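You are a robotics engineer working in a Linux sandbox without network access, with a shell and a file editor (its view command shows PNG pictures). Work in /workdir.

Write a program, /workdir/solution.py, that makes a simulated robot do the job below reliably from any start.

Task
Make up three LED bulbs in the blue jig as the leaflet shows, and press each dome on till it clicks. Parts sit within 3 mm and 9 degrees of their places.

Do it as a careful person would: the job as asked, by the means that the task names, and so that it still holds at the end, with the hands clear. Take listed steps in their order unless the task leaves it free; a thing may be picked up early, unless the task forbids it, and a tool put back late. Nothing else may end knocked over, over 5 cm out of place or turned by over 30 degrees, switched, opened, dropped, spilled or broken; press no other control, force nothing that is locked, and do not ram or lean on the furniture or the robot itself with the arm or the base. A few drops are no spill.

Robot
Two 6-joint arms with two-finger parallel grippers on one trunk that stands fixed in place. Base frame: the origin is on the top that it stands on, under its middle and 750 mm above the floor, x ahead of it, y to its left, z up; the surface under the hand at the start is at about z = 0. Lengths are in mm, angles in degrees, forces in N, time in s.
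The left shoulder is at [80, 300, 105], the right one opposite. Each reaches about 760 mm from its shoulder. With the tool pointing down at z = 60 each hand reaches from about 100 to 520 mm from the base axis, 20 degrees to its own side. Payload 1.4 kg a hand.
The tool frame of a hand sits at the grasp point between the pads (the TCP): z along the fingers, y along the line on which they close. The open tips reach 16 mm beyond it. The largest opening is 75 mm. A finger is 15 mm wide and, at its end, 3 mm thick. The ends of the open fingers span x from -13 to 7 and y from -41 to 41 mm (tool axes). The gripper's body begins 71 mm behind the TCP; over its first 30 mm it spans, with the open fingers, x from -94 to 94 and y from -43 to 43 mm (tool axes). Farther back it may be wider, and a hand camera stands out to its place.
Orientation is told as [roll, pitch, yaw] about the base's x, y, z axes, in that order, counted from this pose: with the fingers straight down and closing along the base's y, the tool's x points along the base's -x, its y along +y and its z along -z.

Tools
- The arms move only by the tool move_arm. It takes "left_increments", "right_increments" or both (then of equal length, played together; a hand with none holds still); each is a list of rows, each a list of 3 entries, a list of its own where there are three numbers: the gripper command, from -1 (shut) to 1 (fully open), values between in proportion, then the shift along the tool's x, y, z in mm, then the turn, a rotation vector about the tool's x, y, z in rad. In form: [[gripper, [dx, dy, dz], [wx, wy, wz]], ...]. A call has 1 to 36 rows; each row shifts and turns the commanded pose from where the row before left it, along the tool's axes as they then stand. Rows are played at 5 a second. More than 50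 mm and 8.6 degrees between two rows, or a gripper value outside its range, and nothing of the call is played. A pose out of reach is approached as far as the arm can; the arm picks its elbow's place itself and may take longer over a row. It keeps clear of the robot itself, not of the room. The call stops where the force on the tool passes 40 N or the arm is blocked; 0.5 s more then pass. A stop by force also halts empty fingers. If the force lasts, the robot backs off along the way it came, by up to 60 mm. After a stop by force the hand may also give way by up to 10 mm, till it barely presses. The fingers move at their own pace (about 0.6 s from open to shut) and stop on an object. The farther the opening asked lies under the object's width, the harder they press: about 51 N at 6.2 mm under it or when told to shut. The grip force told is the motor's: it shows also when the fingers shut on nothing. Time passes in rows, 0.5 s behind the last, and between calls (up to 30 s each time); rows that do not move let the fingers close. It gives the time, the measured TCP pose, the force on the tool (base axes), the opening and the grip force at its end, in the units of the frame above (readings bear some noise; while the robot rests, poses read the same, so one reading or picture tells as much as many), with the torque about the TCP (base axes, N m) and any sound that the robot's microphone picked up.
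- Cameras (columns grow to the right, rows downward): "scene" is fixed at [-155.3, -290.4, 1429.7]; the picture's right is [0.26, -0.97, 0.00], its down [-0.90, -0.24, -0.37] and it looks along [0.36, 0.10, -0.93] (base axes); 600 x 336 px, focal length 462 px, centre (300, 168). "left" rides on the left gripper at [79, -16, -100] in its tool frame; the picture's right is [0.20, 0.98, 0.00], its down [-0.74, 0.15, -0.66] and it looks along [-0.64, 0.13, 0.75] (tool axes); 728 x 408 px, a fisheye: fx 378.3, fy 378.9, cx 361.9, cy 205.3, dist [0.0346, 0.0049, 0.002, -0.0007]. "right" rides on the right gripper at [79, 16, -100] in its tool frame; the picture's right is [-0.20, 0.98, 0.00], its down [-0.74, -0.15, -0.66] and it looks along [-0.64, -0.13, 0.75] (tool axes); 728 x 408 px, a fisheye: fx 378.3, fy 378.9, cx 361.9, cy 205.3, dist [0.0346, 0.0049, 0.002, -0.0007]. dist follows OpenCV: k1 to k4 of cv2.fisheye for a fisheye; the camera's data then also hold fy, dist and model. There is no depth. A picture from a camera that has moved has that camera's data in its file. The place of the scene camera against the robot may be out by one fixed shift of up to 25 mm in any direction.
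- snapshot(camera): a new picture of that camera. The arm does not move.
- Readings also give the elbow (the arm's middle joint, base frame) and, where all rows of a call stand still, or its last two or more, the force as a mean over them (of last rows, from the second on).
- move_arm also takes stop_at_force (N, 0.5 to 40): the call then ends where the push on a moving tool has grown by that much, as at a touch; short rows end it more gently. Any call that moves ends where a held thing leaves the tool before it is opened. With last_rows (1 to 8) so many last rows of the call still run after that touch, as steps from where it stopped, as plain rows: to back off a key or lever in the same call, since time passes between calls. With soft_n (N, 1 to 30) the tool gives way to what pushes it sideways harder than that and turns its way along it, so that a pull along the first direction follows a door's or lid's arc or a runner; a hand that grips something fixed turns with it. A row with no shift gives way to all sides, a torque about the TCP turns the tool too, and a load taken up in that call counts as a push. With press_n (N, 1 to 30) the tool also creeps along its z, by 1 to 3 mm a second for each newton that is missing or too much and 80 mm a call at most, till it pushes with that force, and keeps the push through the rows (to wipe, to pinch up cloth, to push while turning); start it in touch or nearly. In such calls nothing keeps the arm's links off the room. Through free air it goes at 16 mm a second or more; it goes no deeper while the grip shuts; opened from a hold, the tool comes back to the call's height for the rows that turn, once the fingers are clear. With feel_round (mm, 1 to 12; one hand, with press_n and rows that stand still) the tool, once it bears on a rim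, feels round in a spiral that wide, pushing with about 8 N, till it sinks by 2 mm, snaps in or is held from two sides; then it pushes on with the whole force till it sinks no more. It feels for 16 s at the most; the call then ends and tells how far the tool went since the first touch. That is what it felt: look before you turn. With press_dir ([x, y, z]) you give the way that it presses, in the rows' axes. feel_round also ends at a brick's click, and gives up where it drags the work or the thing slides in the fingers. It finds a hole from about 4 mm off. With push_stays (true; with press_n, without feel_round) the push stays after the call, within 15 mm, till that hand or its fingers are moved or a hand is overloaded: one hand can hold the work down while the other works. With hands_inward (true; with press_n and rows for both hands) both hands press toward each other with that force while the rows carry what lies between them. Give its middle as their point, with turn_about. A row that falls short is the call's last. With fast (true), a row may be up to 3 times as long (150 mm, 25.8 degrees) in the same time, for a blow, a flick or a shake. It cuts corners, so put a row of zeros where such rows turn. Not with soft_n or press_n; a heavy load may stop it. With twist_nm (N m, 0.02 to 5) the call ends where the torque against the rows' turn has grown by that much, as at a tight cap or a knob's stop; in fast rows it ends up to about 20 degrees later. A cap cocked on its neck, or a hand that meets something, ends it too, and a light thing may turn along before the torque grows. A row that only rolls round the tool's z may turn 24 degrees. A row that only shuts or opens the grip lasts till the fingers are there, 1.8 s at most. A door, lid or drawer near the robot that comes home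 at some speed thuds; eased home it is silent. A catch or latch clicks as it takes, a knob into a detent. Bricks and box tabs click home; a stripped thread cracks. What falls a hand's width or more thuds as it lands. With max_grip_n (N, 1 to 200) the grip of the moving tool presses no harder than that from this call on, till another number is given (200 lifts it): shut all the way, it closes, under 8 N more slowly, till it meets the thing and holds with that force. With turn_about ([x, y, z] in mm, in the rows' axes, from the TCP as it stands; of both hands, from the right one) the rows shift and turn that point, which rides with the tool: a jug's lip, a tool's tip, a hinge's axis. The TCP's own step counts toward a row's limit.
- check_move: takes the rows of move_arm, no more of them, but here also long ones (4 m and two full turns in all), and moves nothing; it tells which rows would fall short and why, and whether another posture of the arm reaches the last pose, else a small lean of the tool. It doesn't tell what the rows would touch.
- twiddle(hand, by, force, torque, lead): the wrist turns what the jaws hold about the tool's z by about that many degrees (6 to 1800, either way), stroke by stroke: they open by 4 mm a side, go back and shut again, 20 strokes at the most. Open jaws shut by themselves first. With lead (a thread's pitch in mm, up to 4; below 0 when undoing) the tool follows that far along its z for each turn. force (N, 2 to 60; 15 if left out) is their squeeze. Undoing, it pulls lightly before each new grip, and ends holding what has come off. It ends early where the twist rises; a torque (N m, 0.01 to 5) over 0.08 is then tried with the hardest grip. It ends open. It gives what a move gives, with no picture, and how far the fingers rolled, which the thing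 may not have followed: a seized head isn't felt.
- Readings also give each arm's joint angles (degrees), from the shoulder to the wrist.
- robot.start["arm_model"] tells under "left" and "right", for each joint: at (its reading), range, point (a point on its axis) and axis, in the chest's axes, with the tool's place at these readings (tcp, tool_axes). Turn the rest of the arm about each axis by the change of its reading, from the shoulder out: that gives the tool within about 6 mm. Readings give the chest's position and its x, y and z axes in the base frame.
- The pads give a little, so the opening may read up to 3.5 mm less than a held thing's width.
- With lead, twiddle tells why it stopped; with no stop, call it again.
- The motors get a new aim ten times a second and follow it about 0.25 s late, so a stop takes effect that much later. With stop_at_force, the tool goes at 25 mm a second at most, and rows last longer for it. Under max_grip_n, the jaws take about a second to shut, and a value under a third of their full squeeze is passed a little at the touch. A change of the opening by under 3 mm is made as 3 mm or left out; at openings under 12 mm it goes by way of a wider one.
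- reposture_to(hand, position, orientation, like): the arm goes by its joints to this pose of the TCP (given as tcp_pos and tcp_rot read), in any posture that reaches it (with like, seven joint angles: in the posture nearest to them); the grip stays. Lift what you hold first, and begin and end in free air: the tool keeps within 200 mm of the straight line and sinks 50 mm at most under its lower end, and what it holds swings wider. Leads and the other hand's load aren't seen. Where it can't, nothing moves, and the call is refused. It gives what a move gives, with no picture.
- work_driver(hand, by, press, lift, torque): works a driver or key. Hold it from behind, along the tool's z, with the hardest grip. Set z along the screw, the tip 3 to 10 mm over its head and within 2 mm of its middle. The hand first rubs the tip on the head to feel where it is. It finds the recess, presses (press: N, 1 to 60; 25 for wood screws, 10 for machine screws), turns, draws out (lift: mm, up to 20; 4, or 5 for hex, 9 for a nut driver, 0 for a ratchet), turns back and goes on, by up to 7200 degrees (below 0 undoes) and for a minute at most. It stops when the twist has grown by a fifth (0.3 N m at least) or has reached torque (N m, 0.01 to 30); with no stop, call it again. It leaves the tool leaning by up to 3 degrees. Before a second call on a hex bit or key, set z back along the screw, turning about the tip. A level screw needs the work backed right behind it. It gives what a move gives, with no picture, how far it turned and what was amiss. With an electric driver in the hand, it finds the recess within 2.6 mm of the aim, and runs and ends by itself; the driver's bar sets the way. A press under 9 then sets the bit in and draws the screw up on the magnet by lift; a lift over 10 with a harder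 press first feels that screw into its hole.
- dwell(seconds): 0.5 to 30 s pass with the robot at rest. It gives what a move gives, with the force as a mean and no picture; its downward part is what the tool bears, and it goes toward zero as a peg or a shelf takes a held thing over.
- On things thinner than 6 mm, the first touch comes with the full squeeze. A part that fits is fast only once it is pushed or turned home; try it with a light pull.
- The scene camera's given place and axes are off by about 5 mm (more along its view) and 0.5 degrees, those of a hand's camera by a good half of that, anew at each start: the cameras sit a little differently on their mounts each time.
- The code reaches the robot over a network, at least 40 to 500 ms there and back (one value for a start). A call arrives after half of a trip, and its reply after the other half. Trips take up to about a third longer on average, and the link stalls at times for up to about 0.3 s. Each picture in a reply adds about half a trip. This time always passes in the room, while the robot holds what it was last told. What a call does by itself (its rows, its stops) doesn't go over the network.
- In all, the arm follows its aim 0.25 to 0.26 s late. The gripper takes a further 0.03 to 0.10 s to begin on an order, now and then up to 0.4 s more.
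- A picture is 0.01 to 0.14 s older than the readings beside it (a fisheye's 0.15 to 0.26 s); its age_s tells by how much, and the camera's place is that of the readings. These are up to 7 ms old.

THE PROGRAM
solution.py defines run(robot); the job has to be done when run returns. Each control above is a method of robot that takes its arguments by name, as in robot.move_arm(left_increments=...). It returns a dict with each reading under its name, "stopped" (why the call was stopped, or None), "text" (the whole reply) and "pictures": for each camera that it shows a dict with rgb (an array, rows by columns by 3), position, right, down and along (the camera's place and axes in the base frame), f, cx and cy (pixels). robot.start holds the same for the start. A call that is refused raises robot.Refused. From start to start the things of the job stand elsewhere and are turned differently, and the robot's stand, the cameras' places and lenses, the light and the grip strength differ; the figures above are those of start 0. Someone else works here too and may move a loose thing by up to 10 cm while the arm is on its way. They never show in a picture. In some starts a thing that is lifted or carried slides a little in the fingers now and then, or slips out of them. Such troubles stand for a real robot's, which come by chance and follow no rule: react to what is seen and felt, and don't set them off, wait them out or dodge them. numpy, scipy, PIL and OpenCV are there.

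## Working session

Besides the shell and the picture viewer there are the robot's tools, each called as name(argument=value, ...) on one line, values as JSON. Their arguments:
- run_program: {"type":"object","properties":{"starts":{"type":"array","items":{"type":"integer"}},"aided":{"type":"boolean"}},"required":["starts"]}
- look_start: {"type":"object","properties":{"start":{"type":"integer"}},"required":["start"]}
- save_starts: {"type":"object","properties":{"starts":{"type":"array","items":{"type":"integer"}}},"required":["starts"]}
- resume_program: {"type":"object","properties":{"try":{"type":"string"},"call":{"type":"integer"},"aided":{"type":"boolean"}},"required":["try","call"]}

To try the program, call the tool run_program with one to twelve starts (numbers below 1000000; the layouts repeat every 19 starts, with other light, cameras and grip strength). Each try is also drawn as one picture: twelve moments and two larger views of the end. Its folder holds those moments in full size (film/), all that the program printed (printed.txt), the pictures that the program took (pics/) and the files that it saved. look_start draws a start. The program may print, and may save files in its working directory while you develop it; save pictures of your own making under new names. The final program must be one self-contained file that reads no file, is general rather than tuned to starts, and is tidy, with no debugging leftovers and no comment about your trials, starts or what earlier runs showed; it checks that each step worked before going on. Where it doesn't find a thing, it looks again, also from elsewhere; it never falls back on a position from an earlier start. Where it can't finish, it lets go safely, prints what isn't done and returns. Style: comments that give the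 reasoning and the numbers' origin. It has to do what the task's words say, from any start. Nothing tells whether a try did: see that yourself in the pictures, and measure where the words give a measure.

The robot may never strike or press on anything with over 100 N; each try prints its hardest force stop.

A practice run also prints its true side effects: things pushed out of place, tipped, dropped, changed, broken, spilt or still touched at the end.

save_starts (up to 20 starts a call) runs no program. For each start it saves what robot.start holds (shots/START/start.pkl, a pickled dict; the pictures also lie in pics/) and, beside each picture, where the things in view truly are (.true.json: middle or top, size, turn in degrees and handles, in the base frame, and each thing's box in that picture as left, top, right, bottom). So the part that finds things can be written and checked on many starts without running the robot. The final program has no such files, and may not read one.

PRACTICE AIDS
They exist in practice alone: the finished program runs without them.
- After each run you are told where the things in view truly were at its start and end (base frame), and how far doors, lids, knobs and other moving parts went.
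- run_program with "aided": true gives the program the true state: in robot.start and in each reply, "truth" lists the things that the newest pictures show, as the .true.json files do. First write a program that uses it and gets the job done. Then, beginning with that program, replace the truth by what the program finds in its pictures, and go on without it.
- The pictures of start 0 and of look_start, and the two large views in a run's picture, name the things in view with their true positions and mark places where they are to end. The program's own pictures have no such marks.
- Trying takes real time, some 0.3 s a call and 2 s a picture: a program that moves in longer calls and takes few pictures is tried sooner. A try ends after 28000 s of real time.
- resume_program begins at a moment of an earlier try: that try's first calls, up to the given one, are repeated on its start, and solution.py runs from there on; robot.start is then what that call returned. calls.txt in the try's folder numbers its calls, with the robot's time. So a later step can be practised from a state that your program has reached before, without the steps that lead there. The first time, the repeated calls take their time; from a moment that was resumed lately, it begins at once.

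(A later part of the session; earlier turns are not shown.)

```bash
cd /workdir && cat src/d_shapes.py src/e_find.py
```

```text
# ------------------------------------------------------------------ shapes

class Shape:
    """A turned part. Its outline runs from the axis at the bottom round the outside to the axis at the top."""

    CELL = 0.25  # mm per cell of the table of distances
    MARGIN = 80  # mm round the part that the table covers

    def __init__(self, name, outline, rings, walls, ball=None):
        """`rings` are the corners that show as edges, `walls` the sides that show in silhouette, `ball` (height, radius)."""
        self.name, self.outline, self.rings, self.walls, self.ball = name, np.array(outline, float), rings, walls, ball
        self.radius, self.height = self.outline.max(0)
        if ball:
            self.radius, self.height = ball[1], sum(ball)
        cells = np.zeros((int((self.height + 2 * self.MARGIN) / self.CELL), int((self.radius + self.MARGIN) / self.CELL)), np.uint8)
        cv2.fillPoly(cells, [np.round((self.outline + [0, self.MARGIN]) / self.CELL).astype(np.int32)], 1)
        if ball:
            cv2.circle(cells, (0, round((ball[0] + self.MARGIN) / self.CELL)), round(ball[1] / self.CELL), 1, -1)
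            cells[:round(self.MARGIN / self.CELL)] = 0
        self.table = self.CELL * (ndimage.distance_transform_edt(1 - cells) - ndimage.distance_transform_edt(cells))
        corners = [*self.outline[1:-1], *((self.outline[1:-2] + self.outline[2:-1]) / 2)]
        if ball:
            corners += [(ball[1] * np.cos(a), ball[0] + ball[1] * np.sin(a)) for a in (0, 0.5, 1, 1.5)]
        self.skin = np.array([r * level(a) + z * EZ for r, z in corners for a in range(0, 360, 30)])

    def distance(self, local):
        """Signed distance to the surface, and at least MARGIN where it is more."""
        row = np.clip((local[..., 2] + self.MARGIN) / self.CELL + 0.5, 0, self.table.shape[0] - 1)
        column = np.minimum(np.hypot(local[..., 0], local[..., 1]) / self.CELL + 0.5, self.table.shape[1] - 1)
        return self.table[row.astype(int), column.astype(int)]

    def hides(self, points, eye):
        """Which points the part hides from the eye (both in its own frame)."""
        rays = unit(eye - points)
        nearest = np.sum(([0, 0, self.height / 2] - points) * rays, -1)
        half = np.hypot(self.radius, self.height / 2)
        along = np.maximum(nearest[:, None] + np.arange(-half, half, 1.5), 1.0)
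        return (self.distance(points[:, None] + along[..., None] * rays[:, None]) < -0.45).any(1)

    def contour(self, eye, spacing):
        """Points and tangents of the edges that the eye sees (in the part's frame), about `spacing` mm apart."""
        points, tangents = [], []

        def circle(centre, radius, R=np.eye(3)):
            a = np.linspace(0, 2 * np.pi, max(int(2 * np.pi * radius / spacing), 12), endpoint=False)
            points.append(centre + radius * np.c_[np.cos(a), np.sin(a), 0 * a] @ R.T)
            tangents.append(np.c_[-np.sin(a), np.cos(a), 0 * a] @ R.T)

        for r, z in self.outline[self.rings]:
            circle(z * EZ, r)
        for k in self.walls:
            (r0, z0), (r1, z1) = self.outline[k:k + 2]
            cos = (r0 + (r1 - r0) / (z1 - z0) * (eye[2] - z0)) / (np.hypot(eye[0], eye[1]) + 1e-9)
            for side in (1, -1) if abs(cos) < 1 else ():
                out = level(bearing(eye) + side * np.degrees(np.arccos(cos)))
                a, b = r0 * out + z0 * EZ, r1 * out + z1 * EZ
                points.append(np.linspace(a, b, int(np.linalg.norm(b - a) / spacing) + 3)[1:-1])
                tangents.append(np.tile(unit(b - a), (len(points[-1]), 1)))
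        if self.ball:
            sight = eye - self.ball[0] * EZ
            sine = min(self.ball[1] / np.linalg.norm(sight), 0.99)
            circle(self.ball[0] * EZ + sight * sine ** 2, self.ball[1] * np.sqrt(1 - sine ** 2), between(EZ, unit(sight)))
        points, tangents = np.vstack(points), np.vstack(tangents)
        seen = ~self.hides(points, eye) & (self.distance(points) < 0.6)
        return points[seen], tangents[seen]


# Outlines as (radius, height) in mm, measured from close pictures of the parts.
HOUSING = Shape("housing", [(0, 0), (11, 0), (11, 24), (13.6, 24), (27.7, 56), (27.7, 66), (26.5, 66), (26, 60.5), (23.4, 60.6),
                            (22.5, 53), (18.6, 53), (16.2, 39.5), (0, 39)], [1, 3, 5, 6, 8, 9, 10, 11], [1, 3, 4])
DRIVER = Shape("driver board", [(0, 0), (15.6, 0), (15.6, 1.2), (4.8, 1.6), (4.8, 27.3), (0, 27.3)], [2, 4], [3])
PLATE = Shape("lamp plate", [(0, 0), (22, 0), (22, 1.4), (8.9, 1.8), (9, 11.7), (5.5, 11.9), (5.5, 0.5), (0, 0.5)], [2, 4, 5], [3])
DOME = Shape("dome", [(0, 0), (25, 0), (25, 3.8), (0, 3.8)], [1], [], ball=(18.2, 28.4))
HOLDER = Shape("holder", [(0, 0), (21.8, 0), (21.9, 7.5), (16.4, 8.3), (16.4, 26), (14, 26), (11.4, 24.5), (11.5, 8), (0, 8)],
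               [1, 2, 3, 4, 6], [1, 3])
CUP = Shape("cup", [(0, 0), (19, 0), (19, 25), (14, 25), (14, 0.5), (0, 0.5)], [2, 3], [1])
PEDESTAL = Shape("pedestal", [(0, 0), (13, 0), (13, 8), (0, 8)], [2], [1])
PARTS = (HOUSING, DRIVER, PLATE, DOME)  # in the leaflet's order


class Thing:
    """A shape at a pose; once it has been found, also how surely, and the views that show it there."""

    def __init__(self, shape, T):
        self.shape, self.T, self.sure, self.views = shape, T, 0.0, []

    @property
    def axis(self):
        return self.T[:3, 2]

    @property
    def tilt(self):
        return angle(self.axis, EZ)

    @property
    def middle(self):
        return self.at(self.shape.height / 2)

    def at(self, height):
        return self.T[:3, 3] + height * self.axis

    def distance(self, points):
        return self.shape.distance(apply(inverse(self.T), points))

    def hides(self, points, eye):
        back = inverse(self.T)
        return self.shape.hides(apply(back, points), apply(back, eye))

    def contour(self, view, pixels_apart=4.0):
        spacing = pixels_apart * np.linalg.norm(self.middle - view.eye) / view.focal[0]
        points, tangents = self.shape.contour(apply(inverse(self.T), view.eye), spacing)
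        return apply(self.T, points), tangents @ self.T[:3, :3].T


# ------------------------------------------------------------ edge fitting

class Trace:
    """A thing's edges as one picture should show them."""

    def __init__(self, thing, view, others):
        points, tangents = thing.contour(view)
        uv = view.project(points)
        seen = view.inside(uv) & (sample(view.hand_mask(), uv) == 0)
        for other in others:
            if np.any(seen) and angle(other.middle - view.eye, thing.middle - view.eye) < 45:
                seen[seen] = ~other.hides(points[seen], view.eye)
        self.view, self.share, self.points, self.uv = view, np.mean(seen) if len(seen) else 0.0, points[seen], uv[seen]
        along = unit(view.project(self.points + 0.1 * tangents[seen]) - self.uv)
        self.across = np.c_[-along[:, 1], along[:, 0]]
        # How many pixels each edge moves across itself when the thing is nudged.
        shift = np.stack([np.sum((view.project(self.points + 0.1 * e) - self.uv) * self.across, 1) / 0.1 for e in np.eye(3)], 1)
        self.slopes = np.c_[shift, np.radians(np.cross(self.points - thing.middle, shift))]

    def strength(self, offsets):
        """Contrast of like-running edges at these pixel offsets across each edge, from 0 (none) toward 1."""
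        steep = sample(self.view.steepness(), self.uv[:, None] + offsets[..., None] * self.across[:, None])
        x, y = self.across.T
        contrast = np.sqrt(np.maximum(steep[..., 0] * (x * x - y * y)[:, None] + steep[..., 1] * (2 * x * y)[:, None], 0))
        return contrast / (contrast + 0.05 * (40 + steep[:, steep.shape[1] // 2, 2:]))

    def edges(self, reach):
        """Offset of the likeliest edge within `reach` pixels of each point, and its strength."""
        offsets = np.arange(-np.ceil(reach) - 1, np.ceil(reach) + 2)
        s = self.strength(offsets[None])
        peaks = np.where((s[:, 1:-1] >= s[:, :-2]) & (s[:, 1:-1] > s[:, 2:]), s[:, 1:-1], 0)
        k, n = np.argmax(peaks ** 2 * np.exp(-(offsets[1:-1] / reach) ** 2), 1), np.arange(len(s))
        a, b, c = (s[n, k + i] / (1 - s[n, k + i]) for i in range(3))
        return offsets[k + 1] + np.clip((a - c) / (2 * np.minimum(a - 2 * b + c, -1e-9)), -0.5, 0.5), peaks[n, k]


def traces(thing, views, others):
    found = [Trace(thing, view, others) for view in views if view.shows(thing.middle, -40)]
    return [trace for trace in found if len(trace.uv) >= 8]


def move_thing(thing, by):
    thing.T = shifted(turned(thing.T, rotation(np.radians(by[3:])), thing.middle), by[:3])


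def fit(thing, views, freedom, others=(), reaches=(6, 4, 3, 2, 1.5), axes=np.eye(3)):
    """Moves a thing onto its edges in these views. `freedom` is how far it may be off along (mm) and about (degrees) the axes."""
    both = np.kron(np.eye(2), axes)
    prior, moved = both @ np.diag(np.maximum(freedom, 1e-3) ** -2.0) @ both.T, np.zeros(6)
    for reach in reaches:
        found = traces(thing, views, others)
        if not found:
            return
        offsets, strength = np.hstack([trace.edges(reach) for trace in found])
        J, step = np.vstack([trace.slopes for trace in found]), np.zeros(6)
        for _ in range(4):
            weighted = J.T * strength ** 2 / ((reach / 3) ** 2 + (offsets - J @ step) ** 2)
            step = np.linalg.solve(weighted @ J + prior, weighted @ offsets - prior @ moved)
        move_thing(thing, step)
        moved += step


def support(thing, views, others=()):
    """For each view that shows enough of the thing: the share of its edges that the picture bears out."""
    shares = []
    for trace in traces(thing, views, others):
        if trace.share > 0.4:
            offsets, strength = trace.edges(2)
            borne = np.clip((strength - 0.25) / 0.25, 0, 1) * (abs(offsets) < 1.2)
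            # Rings seen edge-on would fit any straight line, so edges of every direction have to show.
            weights = (trace.across @ np.array([level(a)[:2] for a in range(0, 180, 20)]).T) ** 4 + 1e-6
            shares.append(min(borne.mean(), 0.25 + np.min(borne @ weights / weights.sum(0))))
    return shares

# ------------------------------------------------------------------- search

def grid(xs, ys, z=0.0):
    return np.stack(np.broadcast_arrays(np.asarray(xs, float)[:, None], np.asarray(ys, float)[None], z), -1).reshape(-1, 3)


def vote(views, colour, points):
    """For each point, the share of the near views of it in which it has that colour."""
    yes, count = np.zeros((2, len(points)))
    for view in views:
        uv = view.project(points)
        seen = view.inside(uv) & (np.linalg.norm(points - view.eye, axis=-1) < 400) & (sample(view.hand_mask(), uv) == 0)
        if seen.any():
            yes += seen * sample(view.mask(colour), uv)
            count += seen
    return yes / np.maximum(count, 1)


def nearest_views(views, thing, count=6):
    def remoteness(view):
        return np.linalg.norm(view.eye - thing.middle) + 150 * sample(view.hand_mask(), view.project(thing.middle))

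    return sorted((view for view in views if view.shows(thing.middle, 0) and remoteness(view) < 450), key=remoteness)[:count]


def scan(shape, R, views, origins):
    """How well the pictures bear out the edges of a shape, turned by R, at each of these neighbouring origins."""
    thing = Thing(shape, pose(R, origins.mean(0)))
    total, weight = np.zeros(len(origins)), np.full(len(origins), 0.2)
    for view in nearest_views(views, thing, 4):
        points, tangents = thing.contour(view, 9.0)
        if len(points) < 8:
            continue
        along = view.project(points + 0.1 * tangents) - view.project(points)
        layer = np.round(np.arctan2(along[:, 0], -along[:, 1]) / (np.pi / 8)).astype(int) % 8
        uv = view.project(points + (origins - thing.T[:3, 3])[:, None])
        seen = view.inside(uv)
        u, v = np.moveaxis((uv + 0.5).astype(int) * seen[..., None], -1, 0)
        seen &= view.hand_mask()[v, u] == 0
        total += np.mean(view.edge_map()[layer, v, u] * seen, 1) / 255
        weight += seen.mean(1)
    return total / weight


def guesses(shape, R, views, origins):
    """The best of these origins in each square of 48 mm, as (score, thing)."""
    squares, found = origins[:, 0] // 48 * 1000 + origins[:, 1] // 48, []
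    for square in np.unique(squares):
        members = origins[squares == square]
        scores = scan(shape, R, views, members)
        found.append((scores.max(), Thing(shape, pose(R, members[scores.argmax()]))))
    return found


def best_apart(scored, count):
    """The best things that differ from each other in place or lean."""
    kept = []
    for score, thing in sorted(scored, key=lambda pair: -pair[0]):
        if len(kept) < count and score > 0.25 and not any(
                np.linalg.norm(thing.middle - other.middle) < 14 and angle(thing.axis, other.axis) < 25 for other in kept):
            kept.append(thing)
    return kept


# ------------------------------------------------------------ the workplace

def box_distance(points, middle, half):
    d = abs(points - middle) - half
    return np.linalg.norm(np.maximum(d, 0), axis=-1) + np.minimum(d.max(-1), 0)


class Bench:
    """The board and what is fixed to it. Measures are in the jig's frame: x away from the robot, y to the left."""

    JIG_TOP, JIG_HALF, HOLDER_PITCH = 32.0, np.array([37.5, 140.0]), 95.0
    BOARD_MIDDLE, BOARD_HALF = np.array([45.0, 0.0]), np.array([155.0, 440.0])

    def __init__(self, holders):
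        left, middle, right = (holder.T[:3, 3] * [1, 1, 0] for holder in holders)
        self.T = pose(turn(EZ, bearing(left - right) - 90), (left + middle + right) / 3)
        self.holders = holders
        self.pedestals = [Thing(PEDESTAL, self.T @ pose(p=[-10, y, BOARD_TOP])) for y in (-210, -285, -360)]
        self.stands = self.pedestals + [Thing(CUP, self.T @ pose(p=[-10, y, BOARD_TOP])) for y in (215, 290, 365)]

    def off_board(self, points):
        """How far points lie outside the board's outline; below zero inside."""
        return box_distance(apply(inverse(self.T), points)[..., :2], self.BOARD_MIDDLE, self.BOARD_HALF)

    def ground(self, points):
        """Height of what a thing would stand on at these places."""
        z = np.where(self.off_board(points) < 0, BOARD_TOP, 0.0)
        z[box_distance(apply(inverse(self.T), points)[..., :2], 0, self.JIG_HALF) < 0] = self.JIG_TOP
        for pedestal in self.pedestals:
            z[np.linalg.norm(points[..., :2] - pedestal.T[:2, 3], axis=-1) < PEDESTAL.radius] = BOARD_TOP + PEDESTAL.height
        return z

    def distance(self, points):
        """Distance to the table, the board and the jig's block."""
        local = apply(inverse(self.T), points)
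        board = box_distance(local, [*self.BOARD_MIDDLE, 0], [*self.BOARD_HALF, BOARD_TOP])
        return np.minimum(np.minimum(board, box_distance(local, 0, [*self.JIG_HALF, self.JIG_TOP])), points[..., 2])

    def bounds(self, points):
        """Distance to where the hands must not go: the leaflet behind the board, and the wall beyond its left end."""
        x, y, z = np.moveaxis(apply(inverse(self.T), points), -1, 0)
        # The leaflet (420 wide, up to 50 off the middle) stands 10 mm behind the board and leans back by 27 degrees.
        leaflet = np.maximum((208 - x) * np.cos(np.radians(25)) + z * np.sin(np.radians(25)), abs(y) - 270)
        return np.minimum(leaflet, self.BOARD_HALF[1] + 170 - y)

    def places(self):
        """Where a loose part may be: the board and a hand's width round it, every 4 mm."""
        places = apply(self.T, grid(np.arange(-200, 260, 4), np.arange(-560, 560, 4)))
        return places[self.bounds(places) > 5]


def find_bench(views):
    """The jig: three holders in a row, with blue between them. None if the views don't show that."""
    holders = best_apart(guesses(HOLDER, np.eye(3), views, grid(np.arange(150, 500, 4), np.arange(-420, 420, 4), Bench.JIG_TOP)), 9)
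    for holder in holders:
        fit(holder, nearest_views(views, holder), [5, 5, 0, 0, 0, 0], reaches=(8, 6, 4, 3, 2, 1.5))
    for row in combinations(sorted(holders, key=lambda holder: -holder.T[1, 3]), 3):
        a, b, c = (holder.T[:3, 3] for holder in row)
        if (np.linalg.norm(a + c - 2 * b) < 5 and abs(np.linalg.norm(a - c) - 2 * Bench.HOLDER_PITCH) < 5
                and vote(views, blue_mask, np.array([a + b, b + c]) / 2).mean() > 0.2):
            return Bench(list(row))
    return None


# ---------------------------------------------------------- finding the parts

# Each part's colour, and a ring on it (radius, height) that shows this colour from most sides.
LOOKS = {HOUSING: (pale_mask, 18.0, 50.0), DRIVER: (green_mask, 13.5, 1.4), PLATE: (pale_mask, 12.0, 2.0), DOME: (pale_mask, 15.0, 20.0)}
# Degrees by which a part leans when it has fallen over, from the two corners of its outline that then touch.
FALLEN = {HOUSING: 74.0, DRIVER: 113.0, PLATE: 180.0, DOME: 100.0}
BORNE_OUT = 0.5  # true parts get 0.6 to 0.9 of their edges borne out, chance patterns under 0.4


def lowest(shape, R):
    """How far below its origin a part reaches when turned by R."""
    depth = np.max(shape.outline[:, 0] * np.hypot(R[0, 2], R[1, 2]) - shape.outline[:, 1] * R[2, 2])
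    return max(depth, shape.ball[1] - shape.ball[0] * R[2, 2]) if shape.ball and R[2, 2] < 0.5 else depth


def colour_share(shape, R, views, origins):
    colour, radius, height = LOOKS[shape]
    ring = np.array([radius * level(a) + height * EZ for a in range(0, 360, 72)]) @ R.T
    return vote(views, colour, (origins[:, None] + ring).reshape(-1, 3)).reshape(len(origins), -1).mean(1)


def edge_belief(thing, views, others):
    """How well edges bear out a thing, from 0 to 1; a single view counts for a little less."""
    shares = support(thing, views, others)
    # The housing's inner edges are white on white, so a third of them never show.
    return np.sum(shares) / (len(shares) + 0.15) * (1.3 if thing.shape is HOUSING else 1.0)


def belief(part, views, others):
    """How well edges and colour bear out a loose part."""
    coloured = colour_share(part.shape, part.T[:3, :3], views, part.T[None, :3, 3])[0]
    return edge_belief(part, views, others) * min(1.0, coloured / 0.35)


def seated_belief(part, views, others):
    """The same in a housing, which hides the usual colours. A plate's rim looks like the bare step, so its LEDs must show."""
    leds = apply(part.T, [17.5 * level(a) + 2 * EZ for a in range(0, 360, 7)])
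    return edge_belief(part, views, others) * (min(1.0, vote(views, yellow_mask, leds).mean() / 0.1) if part.shape is PLATE else 1.0)


def search(shape, views, bench, places, known, fallen=False):
    """Parts of this shape that stand, or else lie, at these places and aren't known yet; the surest first."""
    for thing in known:
        if thing.shape is not PEDESTAL:
            places = places[np.linalg.norm(places[:, :2] - thing.middle[:2], axis=1) > thing.shape.radius]
    turns = [turn(EZ, a) @ turn(EY, FALLEN[shape]) for a in range(0, 360, 15)] if fallen else [np.eye(3)]
    height = LOOKS[shape][2]
    places = places * [1, 1, 0] + (bench.ground(places) + lowest(shape, turns[0]) + height * turns[0][2, 2])[:, None] * EZ
    places = places[colour_share(shape, turns[0], views, places - height * turns[0][:, 2]) > (0.1 if fallen else 0.25)]
    scored = [pair for R in turns for pair in guesses(shape, R, views, places - height * R[:, 2])]
    found = []
    rated = [settle(thing, views, bench, known) for thing in best_apart(scored, 9)]
    for sure, thing in sorted(rated, key=lambda pair: -pair[0]):
        if sure > BORNE_OUT and not any(overlap(thing, other) for other in found + known):
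            found.append(thing)
            thing.sure, thing.views = sure, list(views)
    return found


def settle(guess, views, bench, others):
    """Fits a guess; one that overhangs the board's edge may have tipped over it, so that is tried too."""
    tries, p = [guess], guess.T[:3, 3]
    if guess.tilt < 45 and abs(bench.off_board(p)) < guess.shape.outline[1, 0]:
        outward = unit([bench.off_board(p + e) - bench.off_board(p - e) for e in np.eye(3)])
        for degrees in (14, 24, 34):
            R = turn(np.cross(EZ, outward), degrees)
            tries.append(Thing(guess.shape, pose(R, guess.middle - guess.shape.height / 2 * R[:, 2])))
            tries[-1].T[2, 3] = lowest(guess.shape, R)
    near = nearest_views(views, guess)
    for thing in tries:
        fit(thing, near, [5, 5, 3, 8, 8, 8], others, reaches=(10, 8, 6, 4, 3, 2, 2))
    return max(((belief(thing, near, others), thing) for thing in tries), key=lambda pair: pair[0])


def overlap(a, b):
    return min(b.distance(apply(a.T, a.shape.skin)).min(), a.distance(apply(b.T, b.shape.skin)).min()) < -2.5 or (
        a.shape in PARTS and b.shape in PARTS and np.linalg.norm(a.middle - b.middle) < 0.8 * min(a.shape.radius, b.shape.radius))


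def pin_bearing(housing, views, others):
    """Degrees from the housing's own x to its two bayonet pins, and by how much that beats any other direction."""
    angles = np.arange(0, 360, 3)
    pins = apply(housing.T, [11.7 * level(a) + 6.5 * EZ for a in angles])  # 2 mm studs on the cap
    ring = np.array([level(a)[:2] for a in range(0, 360, 30)])
    total = np.zeros(len(angles))
    for view in views:
        uv, distance = view.project(pins), np.linalg.norm(housing.at(0) - view.eye)
        seen = view.inside(uv, 8) & (sample(view.hand_mask(), uv) == 0) & (distance < 450)
        for thing in [housing] + others:
            if seen.any():
                seen[seen] = ~thing.hides(pins[seen], view.eye)
        if seen.sum() > 10:
            # A pin mirrors the ceiling and the cap mirrors the wood, so it differs in blueness as well as in brightness.
            tones = np.log(cv2.GaussianBlur(view.rgb.astype(np.float32), (0, 0), 0.8) + 20) @ np.float32([[0.33, 2], [0.34, 0], [0.33, -2]])
            unlike = sample(tones, uv)[:, None] - sample(tones, uv[:, None] + (1.2 + 2.4 * view.focal[0] / distance) * ring)
            # A spot differs from its surroundings on all sides; an edge does not.
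            spot = np.minimum(np.linalg.norm(unlike[:, :6] + unlike[:, 6:], axis=-1).min(1) / 2, 1.5 * np.linalg.norm(unlike, axis=-1).min(1))
            total += seen * (np.minimum(spot, 0.25) - np.median(spot[seen]))
    score = ndimage.gaussian_filter1d(total.reshape(2, -1).sum(0), 1.2, mode="wrap")
    best = angles[score.argmax()]
    return best, score.max() - score[abs(wrap(angles[:len(score)] - best, 180)) > 20].max()
```

```bash
cd /workdir && cat src/a_geometry.py src/b_camera.py
```

```text
from itertools import combinations, product

import cv2
import numpy as np
from scipy import ndimage

HANDS = ("left", "right")
EX, EY, EZ = np.eye(3)


# ---------------------------------------------------------------- geometry

def unit(v):
    v = np.asarray(v, float)
    return v / (np.linalg.norm(v, axis=-1, keepdims=True) + 1e-12)


def rotation(rotvec):
    return cv2.Rodrigues(np.asarray(rotvec, float))[0]


def rotvec(R):
    w = np.array([R[2, 1] - R[1, 2], R[0, 2] - R[2, 0], R[1, 0] - R[0, 1]]) / 2
    s, c = np.linalg.norm(w), (np.trace(R) - 1) / 2
    return cv2.Rodrigues(R)[0].ravel() if s < 1e-6 and c < 0 else w * np.arctan2(s, c) / (s + 1e-15)


def turn(axis, degrees):
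    return rotation(unit(axis) * np.radians(degrees))


def between(a, b):
    """The smallest rotation that takes direction a to direction b."""
    n = np.cross(a, b)
    if np.linalg.norm(n) < 1e-9:
        return np.eye(3) if np.dot(a, b) > 0 else turn(np.cross(a, [0.6, 0.8, 0.1]), 180)
    return rotation(unit(n) * np.arctan2(np.linalg.norm(n), np.dot(a, b)))


def angle(a, b):
    return float(np.degrees(np.arctan2(np.linalg.norm(np.cross(a, b)), np.dot(a, b))))


def bearing(v):
    return float(np.degrees(np.arctan2(v[1], v[0])))


def level(degrees):
    return np.array([np.cos(np.radians(degrees)), np.sin(np.radians(degrees)), 0.0])


def wrap(degrees, period=360.0):
    return (degrees + period / 2) % period - period / 2


def pose(R=None, p=(0, 0, 0)):
    T = np.eye(4)
    T[:3, :3] = np.eye(3) if R is None else R
    T[:3, 3] = p
    return T


def inverse(T):
    return pose(T[:3, :3].T, -T[:3, :3].T @ T[:3, 3])


def apply(T, points):
    return np.asarray(points, float) @ T[:3, :3].T + T[:3, 3]


def shifted(T, by):
    return pose(T[:3, :3], T[:3, 3] + by)


def turned(T, R, about):
    return pose(R @ T[:3, :3], R @ (T[:3, 3] - about) + about)


def nudged(T, by):
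    """T shifted by by[:3] (mm) and turned about its own origin by the rotation vector by[3:] (degrees)."""
    return pose(rotation(np.radians(by[3:])) @ T[:3, :3], T[:3, 3] + by[:3])


def nudge_from(A, B):
    return np.r_[B[:3, 3] - A[:3, 3], np.degrees(rotvec(B[:3, :3] @ A[:3, :3].T))]


def blend(A, B, t):
    return pose(A[:3, :3] @ rotation(t * rotvec(A[:3, :3].T @ B[:3, :3])), A[:3, 3] + t * (B[:3, 3] - A[:3, 3]))


def apart(A, B):
    """Distance (mm) and angle (degrees) between two poses."""
    return np.linalg.norm(A[:3, 3] - B[:3, 3]), np.degrees(np.linalg.norm(rotvec(A[:3, :3].T @ B[:3, :3])))


FINGERS_DOWN = np.diag([-1.0, 1.0, -1.0])


def tool_pose(p, heading, lean):
    """The tool at p, its camera looking toward `heading`, the fingers swung that way by `lean`."""
    return pose(turn(EZ, heading) @ turn(EY, -lean) @ FINGERS_DOWN, p)


# -------------------------------------------------------------- kinematics
# Lengths and ranges are those of robot.start["arm_model"], turned back to zero readings.

JOINT_RANGE = np.array([[-148, 173], [-88, 118], [2, 175], [-88, 88], [2, 178], [-118, 118]], float)
INWARD = {"left": -1, "right": 1}
UPPER_ARM, FOREARM, ELBOW_KINK = 264.0, np.hypot(60, 245), np.arctan2(60, 245)
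WRIST_LINK = 74.0
TCP_FROM_WRIST = np.array([44.0, 0.0, 166.3])


def arm_base(hand):
    return np.array([60.0, -300.0 * INWARD[hand], 105.0])


def links(hand, q):
    """Tool pose at the joint angles q, and the places of shoulder, elbow, forearm's end and wrist."""
    s = INWARD[hand]
    a, b, c, d, e, f = np.radians(q)
    out = np.array([np.cos(a), s * np.sin(a), 0.0])
    side = np.array([-out[1], out[0], 0.0])

    def along(t):
        return np.sin(t) * out + np.cos(t) * EZ

    shoulder = arm_base(hand) + 20 * out
    elbow = shoulder + UPPER_ARM * along(b)
    fore = elbow + FOREARM * along(b + c - ELBOW_KINK)
    wrist = fore + WRIST_LINK * along(b + c + d)
    z = np.sin(e) * along(b + c + d) + s * np.cos(e) * side
    x0 = along(b + c + d + np.pi / 2)
    x = np.cos(f) * x0 + s * np.sin(f) * np.cross(z, x0)
    R = np.array([x, np.cross(z, x), z]).T
    return pose(R, wrist + R @ TCP_FROM_WRIST), np.array([shoulder, elbow, fore, wrist])


def forward(hand, q):
    return links(hand, q)[0]


def joints_for(hand, T):
    """Joint angles (elbow up) for a tool pose, whatever their ranges; None beyond the arm's length."""
    s = INWARD[hand]
    x, z = T[:3, 0], T[:3, 2]
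    w = T[:3, 3] - T[:3, :3] @ TCP_FROM_WRIST - arm_base(hand)
    a = np.arctan2(w[1], w[0])
    out = np.array([np.cos(a), np.sin(a), 0.0])
    pitch = np.arctan2(z @ out, z[2]) % (2 * np.pi)
    e = np.arccos(np.clip(s * (z[1] * out[0] - z[0] * out[1]), -1, 1))
    r, h = w @ out - 20 - WRIST_LINK * np.sin(pitch), w[2] - WRIST_LINK * np.cos(pitch)
    cos = (r * r + h * h - UPPER_ARM ** 2 - FOREARM ** 2) / (2 * UPPER_ARM * FOREARM)
    if abs(cos) > 1:
        return None
    bend = np.arccos(cos)
    b = np.arctan2(r, h) - np.arctan2(FOREARM * np.sin(bend), UPPER_ARM + FOREARM * cos)
    c = bend + ELBOW_KINK
    x0 = np.cos(pitch) * out - np.sin(pitch) * EZ
    f = s * np.arctan2(-x0 @ T[:3, 1], x0 @ x)
    return np.degrees([s * a, b, c, pitch - b - c, e, f])


def joint_room(q):
    """Degrees left to the nearest joint stop."""
    return -99.0 if q is None else float(np.min(np.minimum(q - JOINT_RANGE[:, 0], JOINT_RANGE[:, 1] - q)))


def read_pose(reply, hand):
    roll, pitch, yaw = reply[hand + "_tcp_rot"]
    return pose(turn(EZ, yaw) @ turn(EY, pitch) @ turn(EX, roll) @ FINGERS_DOWN, reply[hand + "_tcp_pos"])


# ----------------------------------------------------------------- cameras

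BOARD_TOP = 12.0


# A finger in slices, from the tip back: z, the x of its two edges, and its thickness (tool axes, mm).
FINGER = np.array([[13.5, -3, 6.5, 2], [-8, -23, 8.5, 5], [-30, -45, 14, 10], [-42, -62, 17, 13], [-56, -92, 21, 17], [-68, -92, 21, 17]])


def finger_blocks(gap):
    """The fingers and their carriages as convex blocks of corners, in tool axes."""
    slices = [[[x, side * (gap / 2 + t), z] for x in (x0, x1) for t in (0, thick)] for side in (1, -1) for z, x0, x1, thick in FINGER]
    blocks = [np.array(slices[k] + slices[k + 1]) for k in range(len(slices) - 1) if k != len(FINGER) - 1]
    return blocks + [np.array([[x, y, z] for x in (-94, 0) for y in (-45, 45) for z in (-57, -80)])]


class Calibration:
    """How one arm truly stands against its readings: joint offsets, the foot's pose and the camera's seat."""

    # What is expected before any picture, and how far off that may be (degrees and mm, in the order of `values`).
    # The spreads are those stated for the robot; the feet lean back by most of a degree, as measured on the board.
    EXPECTED = np.array([0, 0.4, 0.5, 0, 0, 0, 0, 0, -2, 0, -0.85, 0, 0, 0, 0, 0, 0, 0])
    SPREAD = np.array([1.5, 0.7, 0.7, 3, 3, 3, 1, 1.5, 2, 0.2, 0.4, 0.01, 2, 2, 4, 0.25, 0.25, 0.25])

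    def __init__(self, hand, start):
        self.hand = hand
        self.given_mount = inverse(read_pose(start, hand)) @ camera_pose(start["pictures"][hand])
        self.set(self.EXPECTED.copy())

    def set(self, values):
        self.values = values
        self.foot = nudged(pose(p=arm_base(self.hand)), values[6:12]) @ pose(p=-arm_base(self.hand))
        self.mount = self.given_mount @ nudged(pose(), values[12:])

    def tool(self, q):
        return self.foot @ forward(self.hand, q + self.values[:6])

    def joints(self, T):
        q = joints_for(self.hand, inverse(self.foot) @ T)
        return None if q is None else q - self.values[:6]


def camera_pose(picture):
    u, _, vt = np.linalg.svd(np.array([picture["right"], picture["down"], picture["along"]], float).T)
    return pose(u @ vt, picture["position"])


class View:
    """A hand camera's picture with its fisheye model, placed by the arm's calibration and a nudge of its own."""

    def __init__(self, picture, calibration, q, gap):
        self.rgb = np.asarray(picture["rgb"], np.uint8)
        self.hand, self.calibration, self.q, self.gap = calibration.hand, calibration, q, gap
        self.focal = np.array([picture["f"], picture["fy"]], float)
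        self.centre = np.array([picture["cx"], picture["cy"]], float)
        self.dist = np.asarray(picture["dist"], float)
        self.nudge = np.zeros(6)
        self._steepness, self._edge_map, self._masks = None, None, {}
        self.place()

    def place(self):
        self.T = nudged(self.calibration.tool(self.q) @ self.calibration.mount, self.nudge)
        self.eye, self._hand = self.T[:3, 3], None

    def _stretch(self, t):
        k, t2 = self.dist, t * t
        return 1 + t2 * (k[0] + t2 * (k[1] + t2 * (k[2] + t2 * k[3])))

    def pixels(self, local):
        r = np.hypot(local[..., 0], local[..., 1]) + 1e-9
        t = np.minimum(np.arctan2(r, local[..., 2]), 1.5)
        return local[..., :2] * (t * self._stretch(t) / r)[..., None] * self.focal + self.centre

    def project(self, points):
        return self.pixels((points - self.eye) @ self.T[:3, :3])

    def local_rays(self, uv):
        m = (np.asarray(uv, float) - self.centre) / self.focal
        t = d = np.hypot(m[..., 0], m[..., 1]) + 1e-12
        for _ in range(6):
            t = d / self._stretch(t)
        return np.concatenate([m * (np.sin(t) / d)[..., None], np.cos(t)[..., None]], -1)

    def rays(self, uv):
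        return self.local_rays(uv) @ self.T[:3, :3].T

    def on_plane(self, uv, z):
        d = self.rays(uv)
        return self.eye + d * ((z - self.eye[2]) / np.minimum(d[..., 2], -1e-3))[..., None]

    def hand_mask(self):
        if self._hand is None:
            self._hand = np.zeros(self.rgb.shape[:2], np.uint8)
            for block in finger_blocks(self.gap):
                edges = np.linspace(block[:, None], block[None], 6).reshape(-1, 3)
                outline = cv2.convexHull(self.pixels(apply(inverse(self.calibration.mount), edges)).astype(np.int32))
                cv2.fillConvexPoly(self._hand, outline, 1)
            self._hand = cv2.dilate(self._hand, cv2.getStructuringElement(cv2.MORPH_ELLIPSE, (13, 13)))
        return self._hand

    def mask(self, colour):
        if colour not in self._masks:
            self._masks[colour] = colour(self.rgb).astype(np.uint8)
        return self._masks[colour]

    def steepness(self):
        """Per pixel: the two terms that give the squared colour slope in any direction, and the brightness around."""
        if self._steepness is None:
            rgb = cv2.GaussianBlur(self.rgb.astype(np.float32), (0, 0), 0.7)
            # Hue counts for more than brightness, which shadows change too.
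            tones = rgb @ np.float32([[0.33, 1.0, 0.5], [0.34, 0.0, -1.0], [0.33, -1.0, 0.5]])
            x, y = cv2.Sobel(tones, -1, 1, 0, scale=1 / 8), cv2.Sobel(tones, -1, 0, 1, scale=1 / 8)
            self._steepness = np.dstack([(x * x - y * y).sum(-1), (2 * x * y).sum(-1), cv2.blur(tones[..., 0], (7, 7))])
        return self._steepness

    def edge_map(self):
        """For eight directions across an edge: whether there is such an edge within four pixels, from 0 to 255."""
        if self._edge_map is None:
            a, b, light = cv2.split(self.steepness())
            layers = []
            for t in np.arange(8) * np.pi / 4:
                contrast = np.sqrt(np.maximum(a * np.cos(t) + b * np.sin(t) - 0.6 * np.hypot(a, b), 0) / 0.4)
                layer = np.clip(255 * (contrast / (0.05 * (40 + light)) - 0.4), 0, 255).astype(np.uint8)
                layers.append(cv2.dilate(layer, cv2.getStructuringElement(cv2.MORPH_ELLIPSE, (7, 7))))
            self._edge_map = np.array(layers)
        return self._edge_map

    def shows(self, point, border=4):
        return bool(self.inside(self.project(point), border))

    def inside(self, uv, border=4):
        h, w = self.rgb.shape[:2]
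        return (uv[..., 0] > border) & (uv[..., 0] < w - 1 - border) & (uv[..., 1] > border) & (uv[..., 1] < h - 1 - border)


def sample(image, uv):
    """Bilinear values of an image at pixel places of any shape; zero outside."""
    flat = np.asarray(uv, np.float32).reshape(-1, 2)
    count = len(flat)
    flat = np.vstack([flat, np.zeros((-count % 512 + 512, 2), np.float32)]).reshape(-1, 512, 2)
    values = cv2.remap(image, flat, None, cv2.INTER_LINEAR)
    return values.reshape((-1,) + image.shape[2:])[:count].reshape(uv.shape[:-1] + image.shape[2:])


def hsv(rgb):
    """Hue (degrees), saturation and value (0 to 1) of a lightly smoothed picture."""
    h, s, v = cv2.split(cv2.cvtColor(cv2.GaussianBlur(rgb.astype(np.float32) / 255, (0, 0), 1.0), cv2.COLOR_RGB2HSV))
    return h, s, v


def wood_mask(rgb):
    h, s, v = hsv(rgb)
    return (h > 15) & (h < 58) & (s > 0.24) & (v > 0.15)


def blue_mask(rgb):
    h, s, v = hsv(rgb)
    return (h > 190) & (h < 230) & (s > 0.24) & (v > 0.12)


def green_mask(rgb):
    h, s, v = hsv(rgb)
    return (h > 80) & (h < 170) & (s > 0.13) & (v > 0.08)  # seen from straight above, the glare pales it to 0.15


def yellow_mask(rgb):
    h, s, v = hsv(rgb)
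    return (h > 35) & (h < 70) & (s > 0.3) & (v > 0.2)


def pale_mask(rgb):
    h, s, v = hsv(rgb)
    return (s < 0.27) & (v > 0.25)
```

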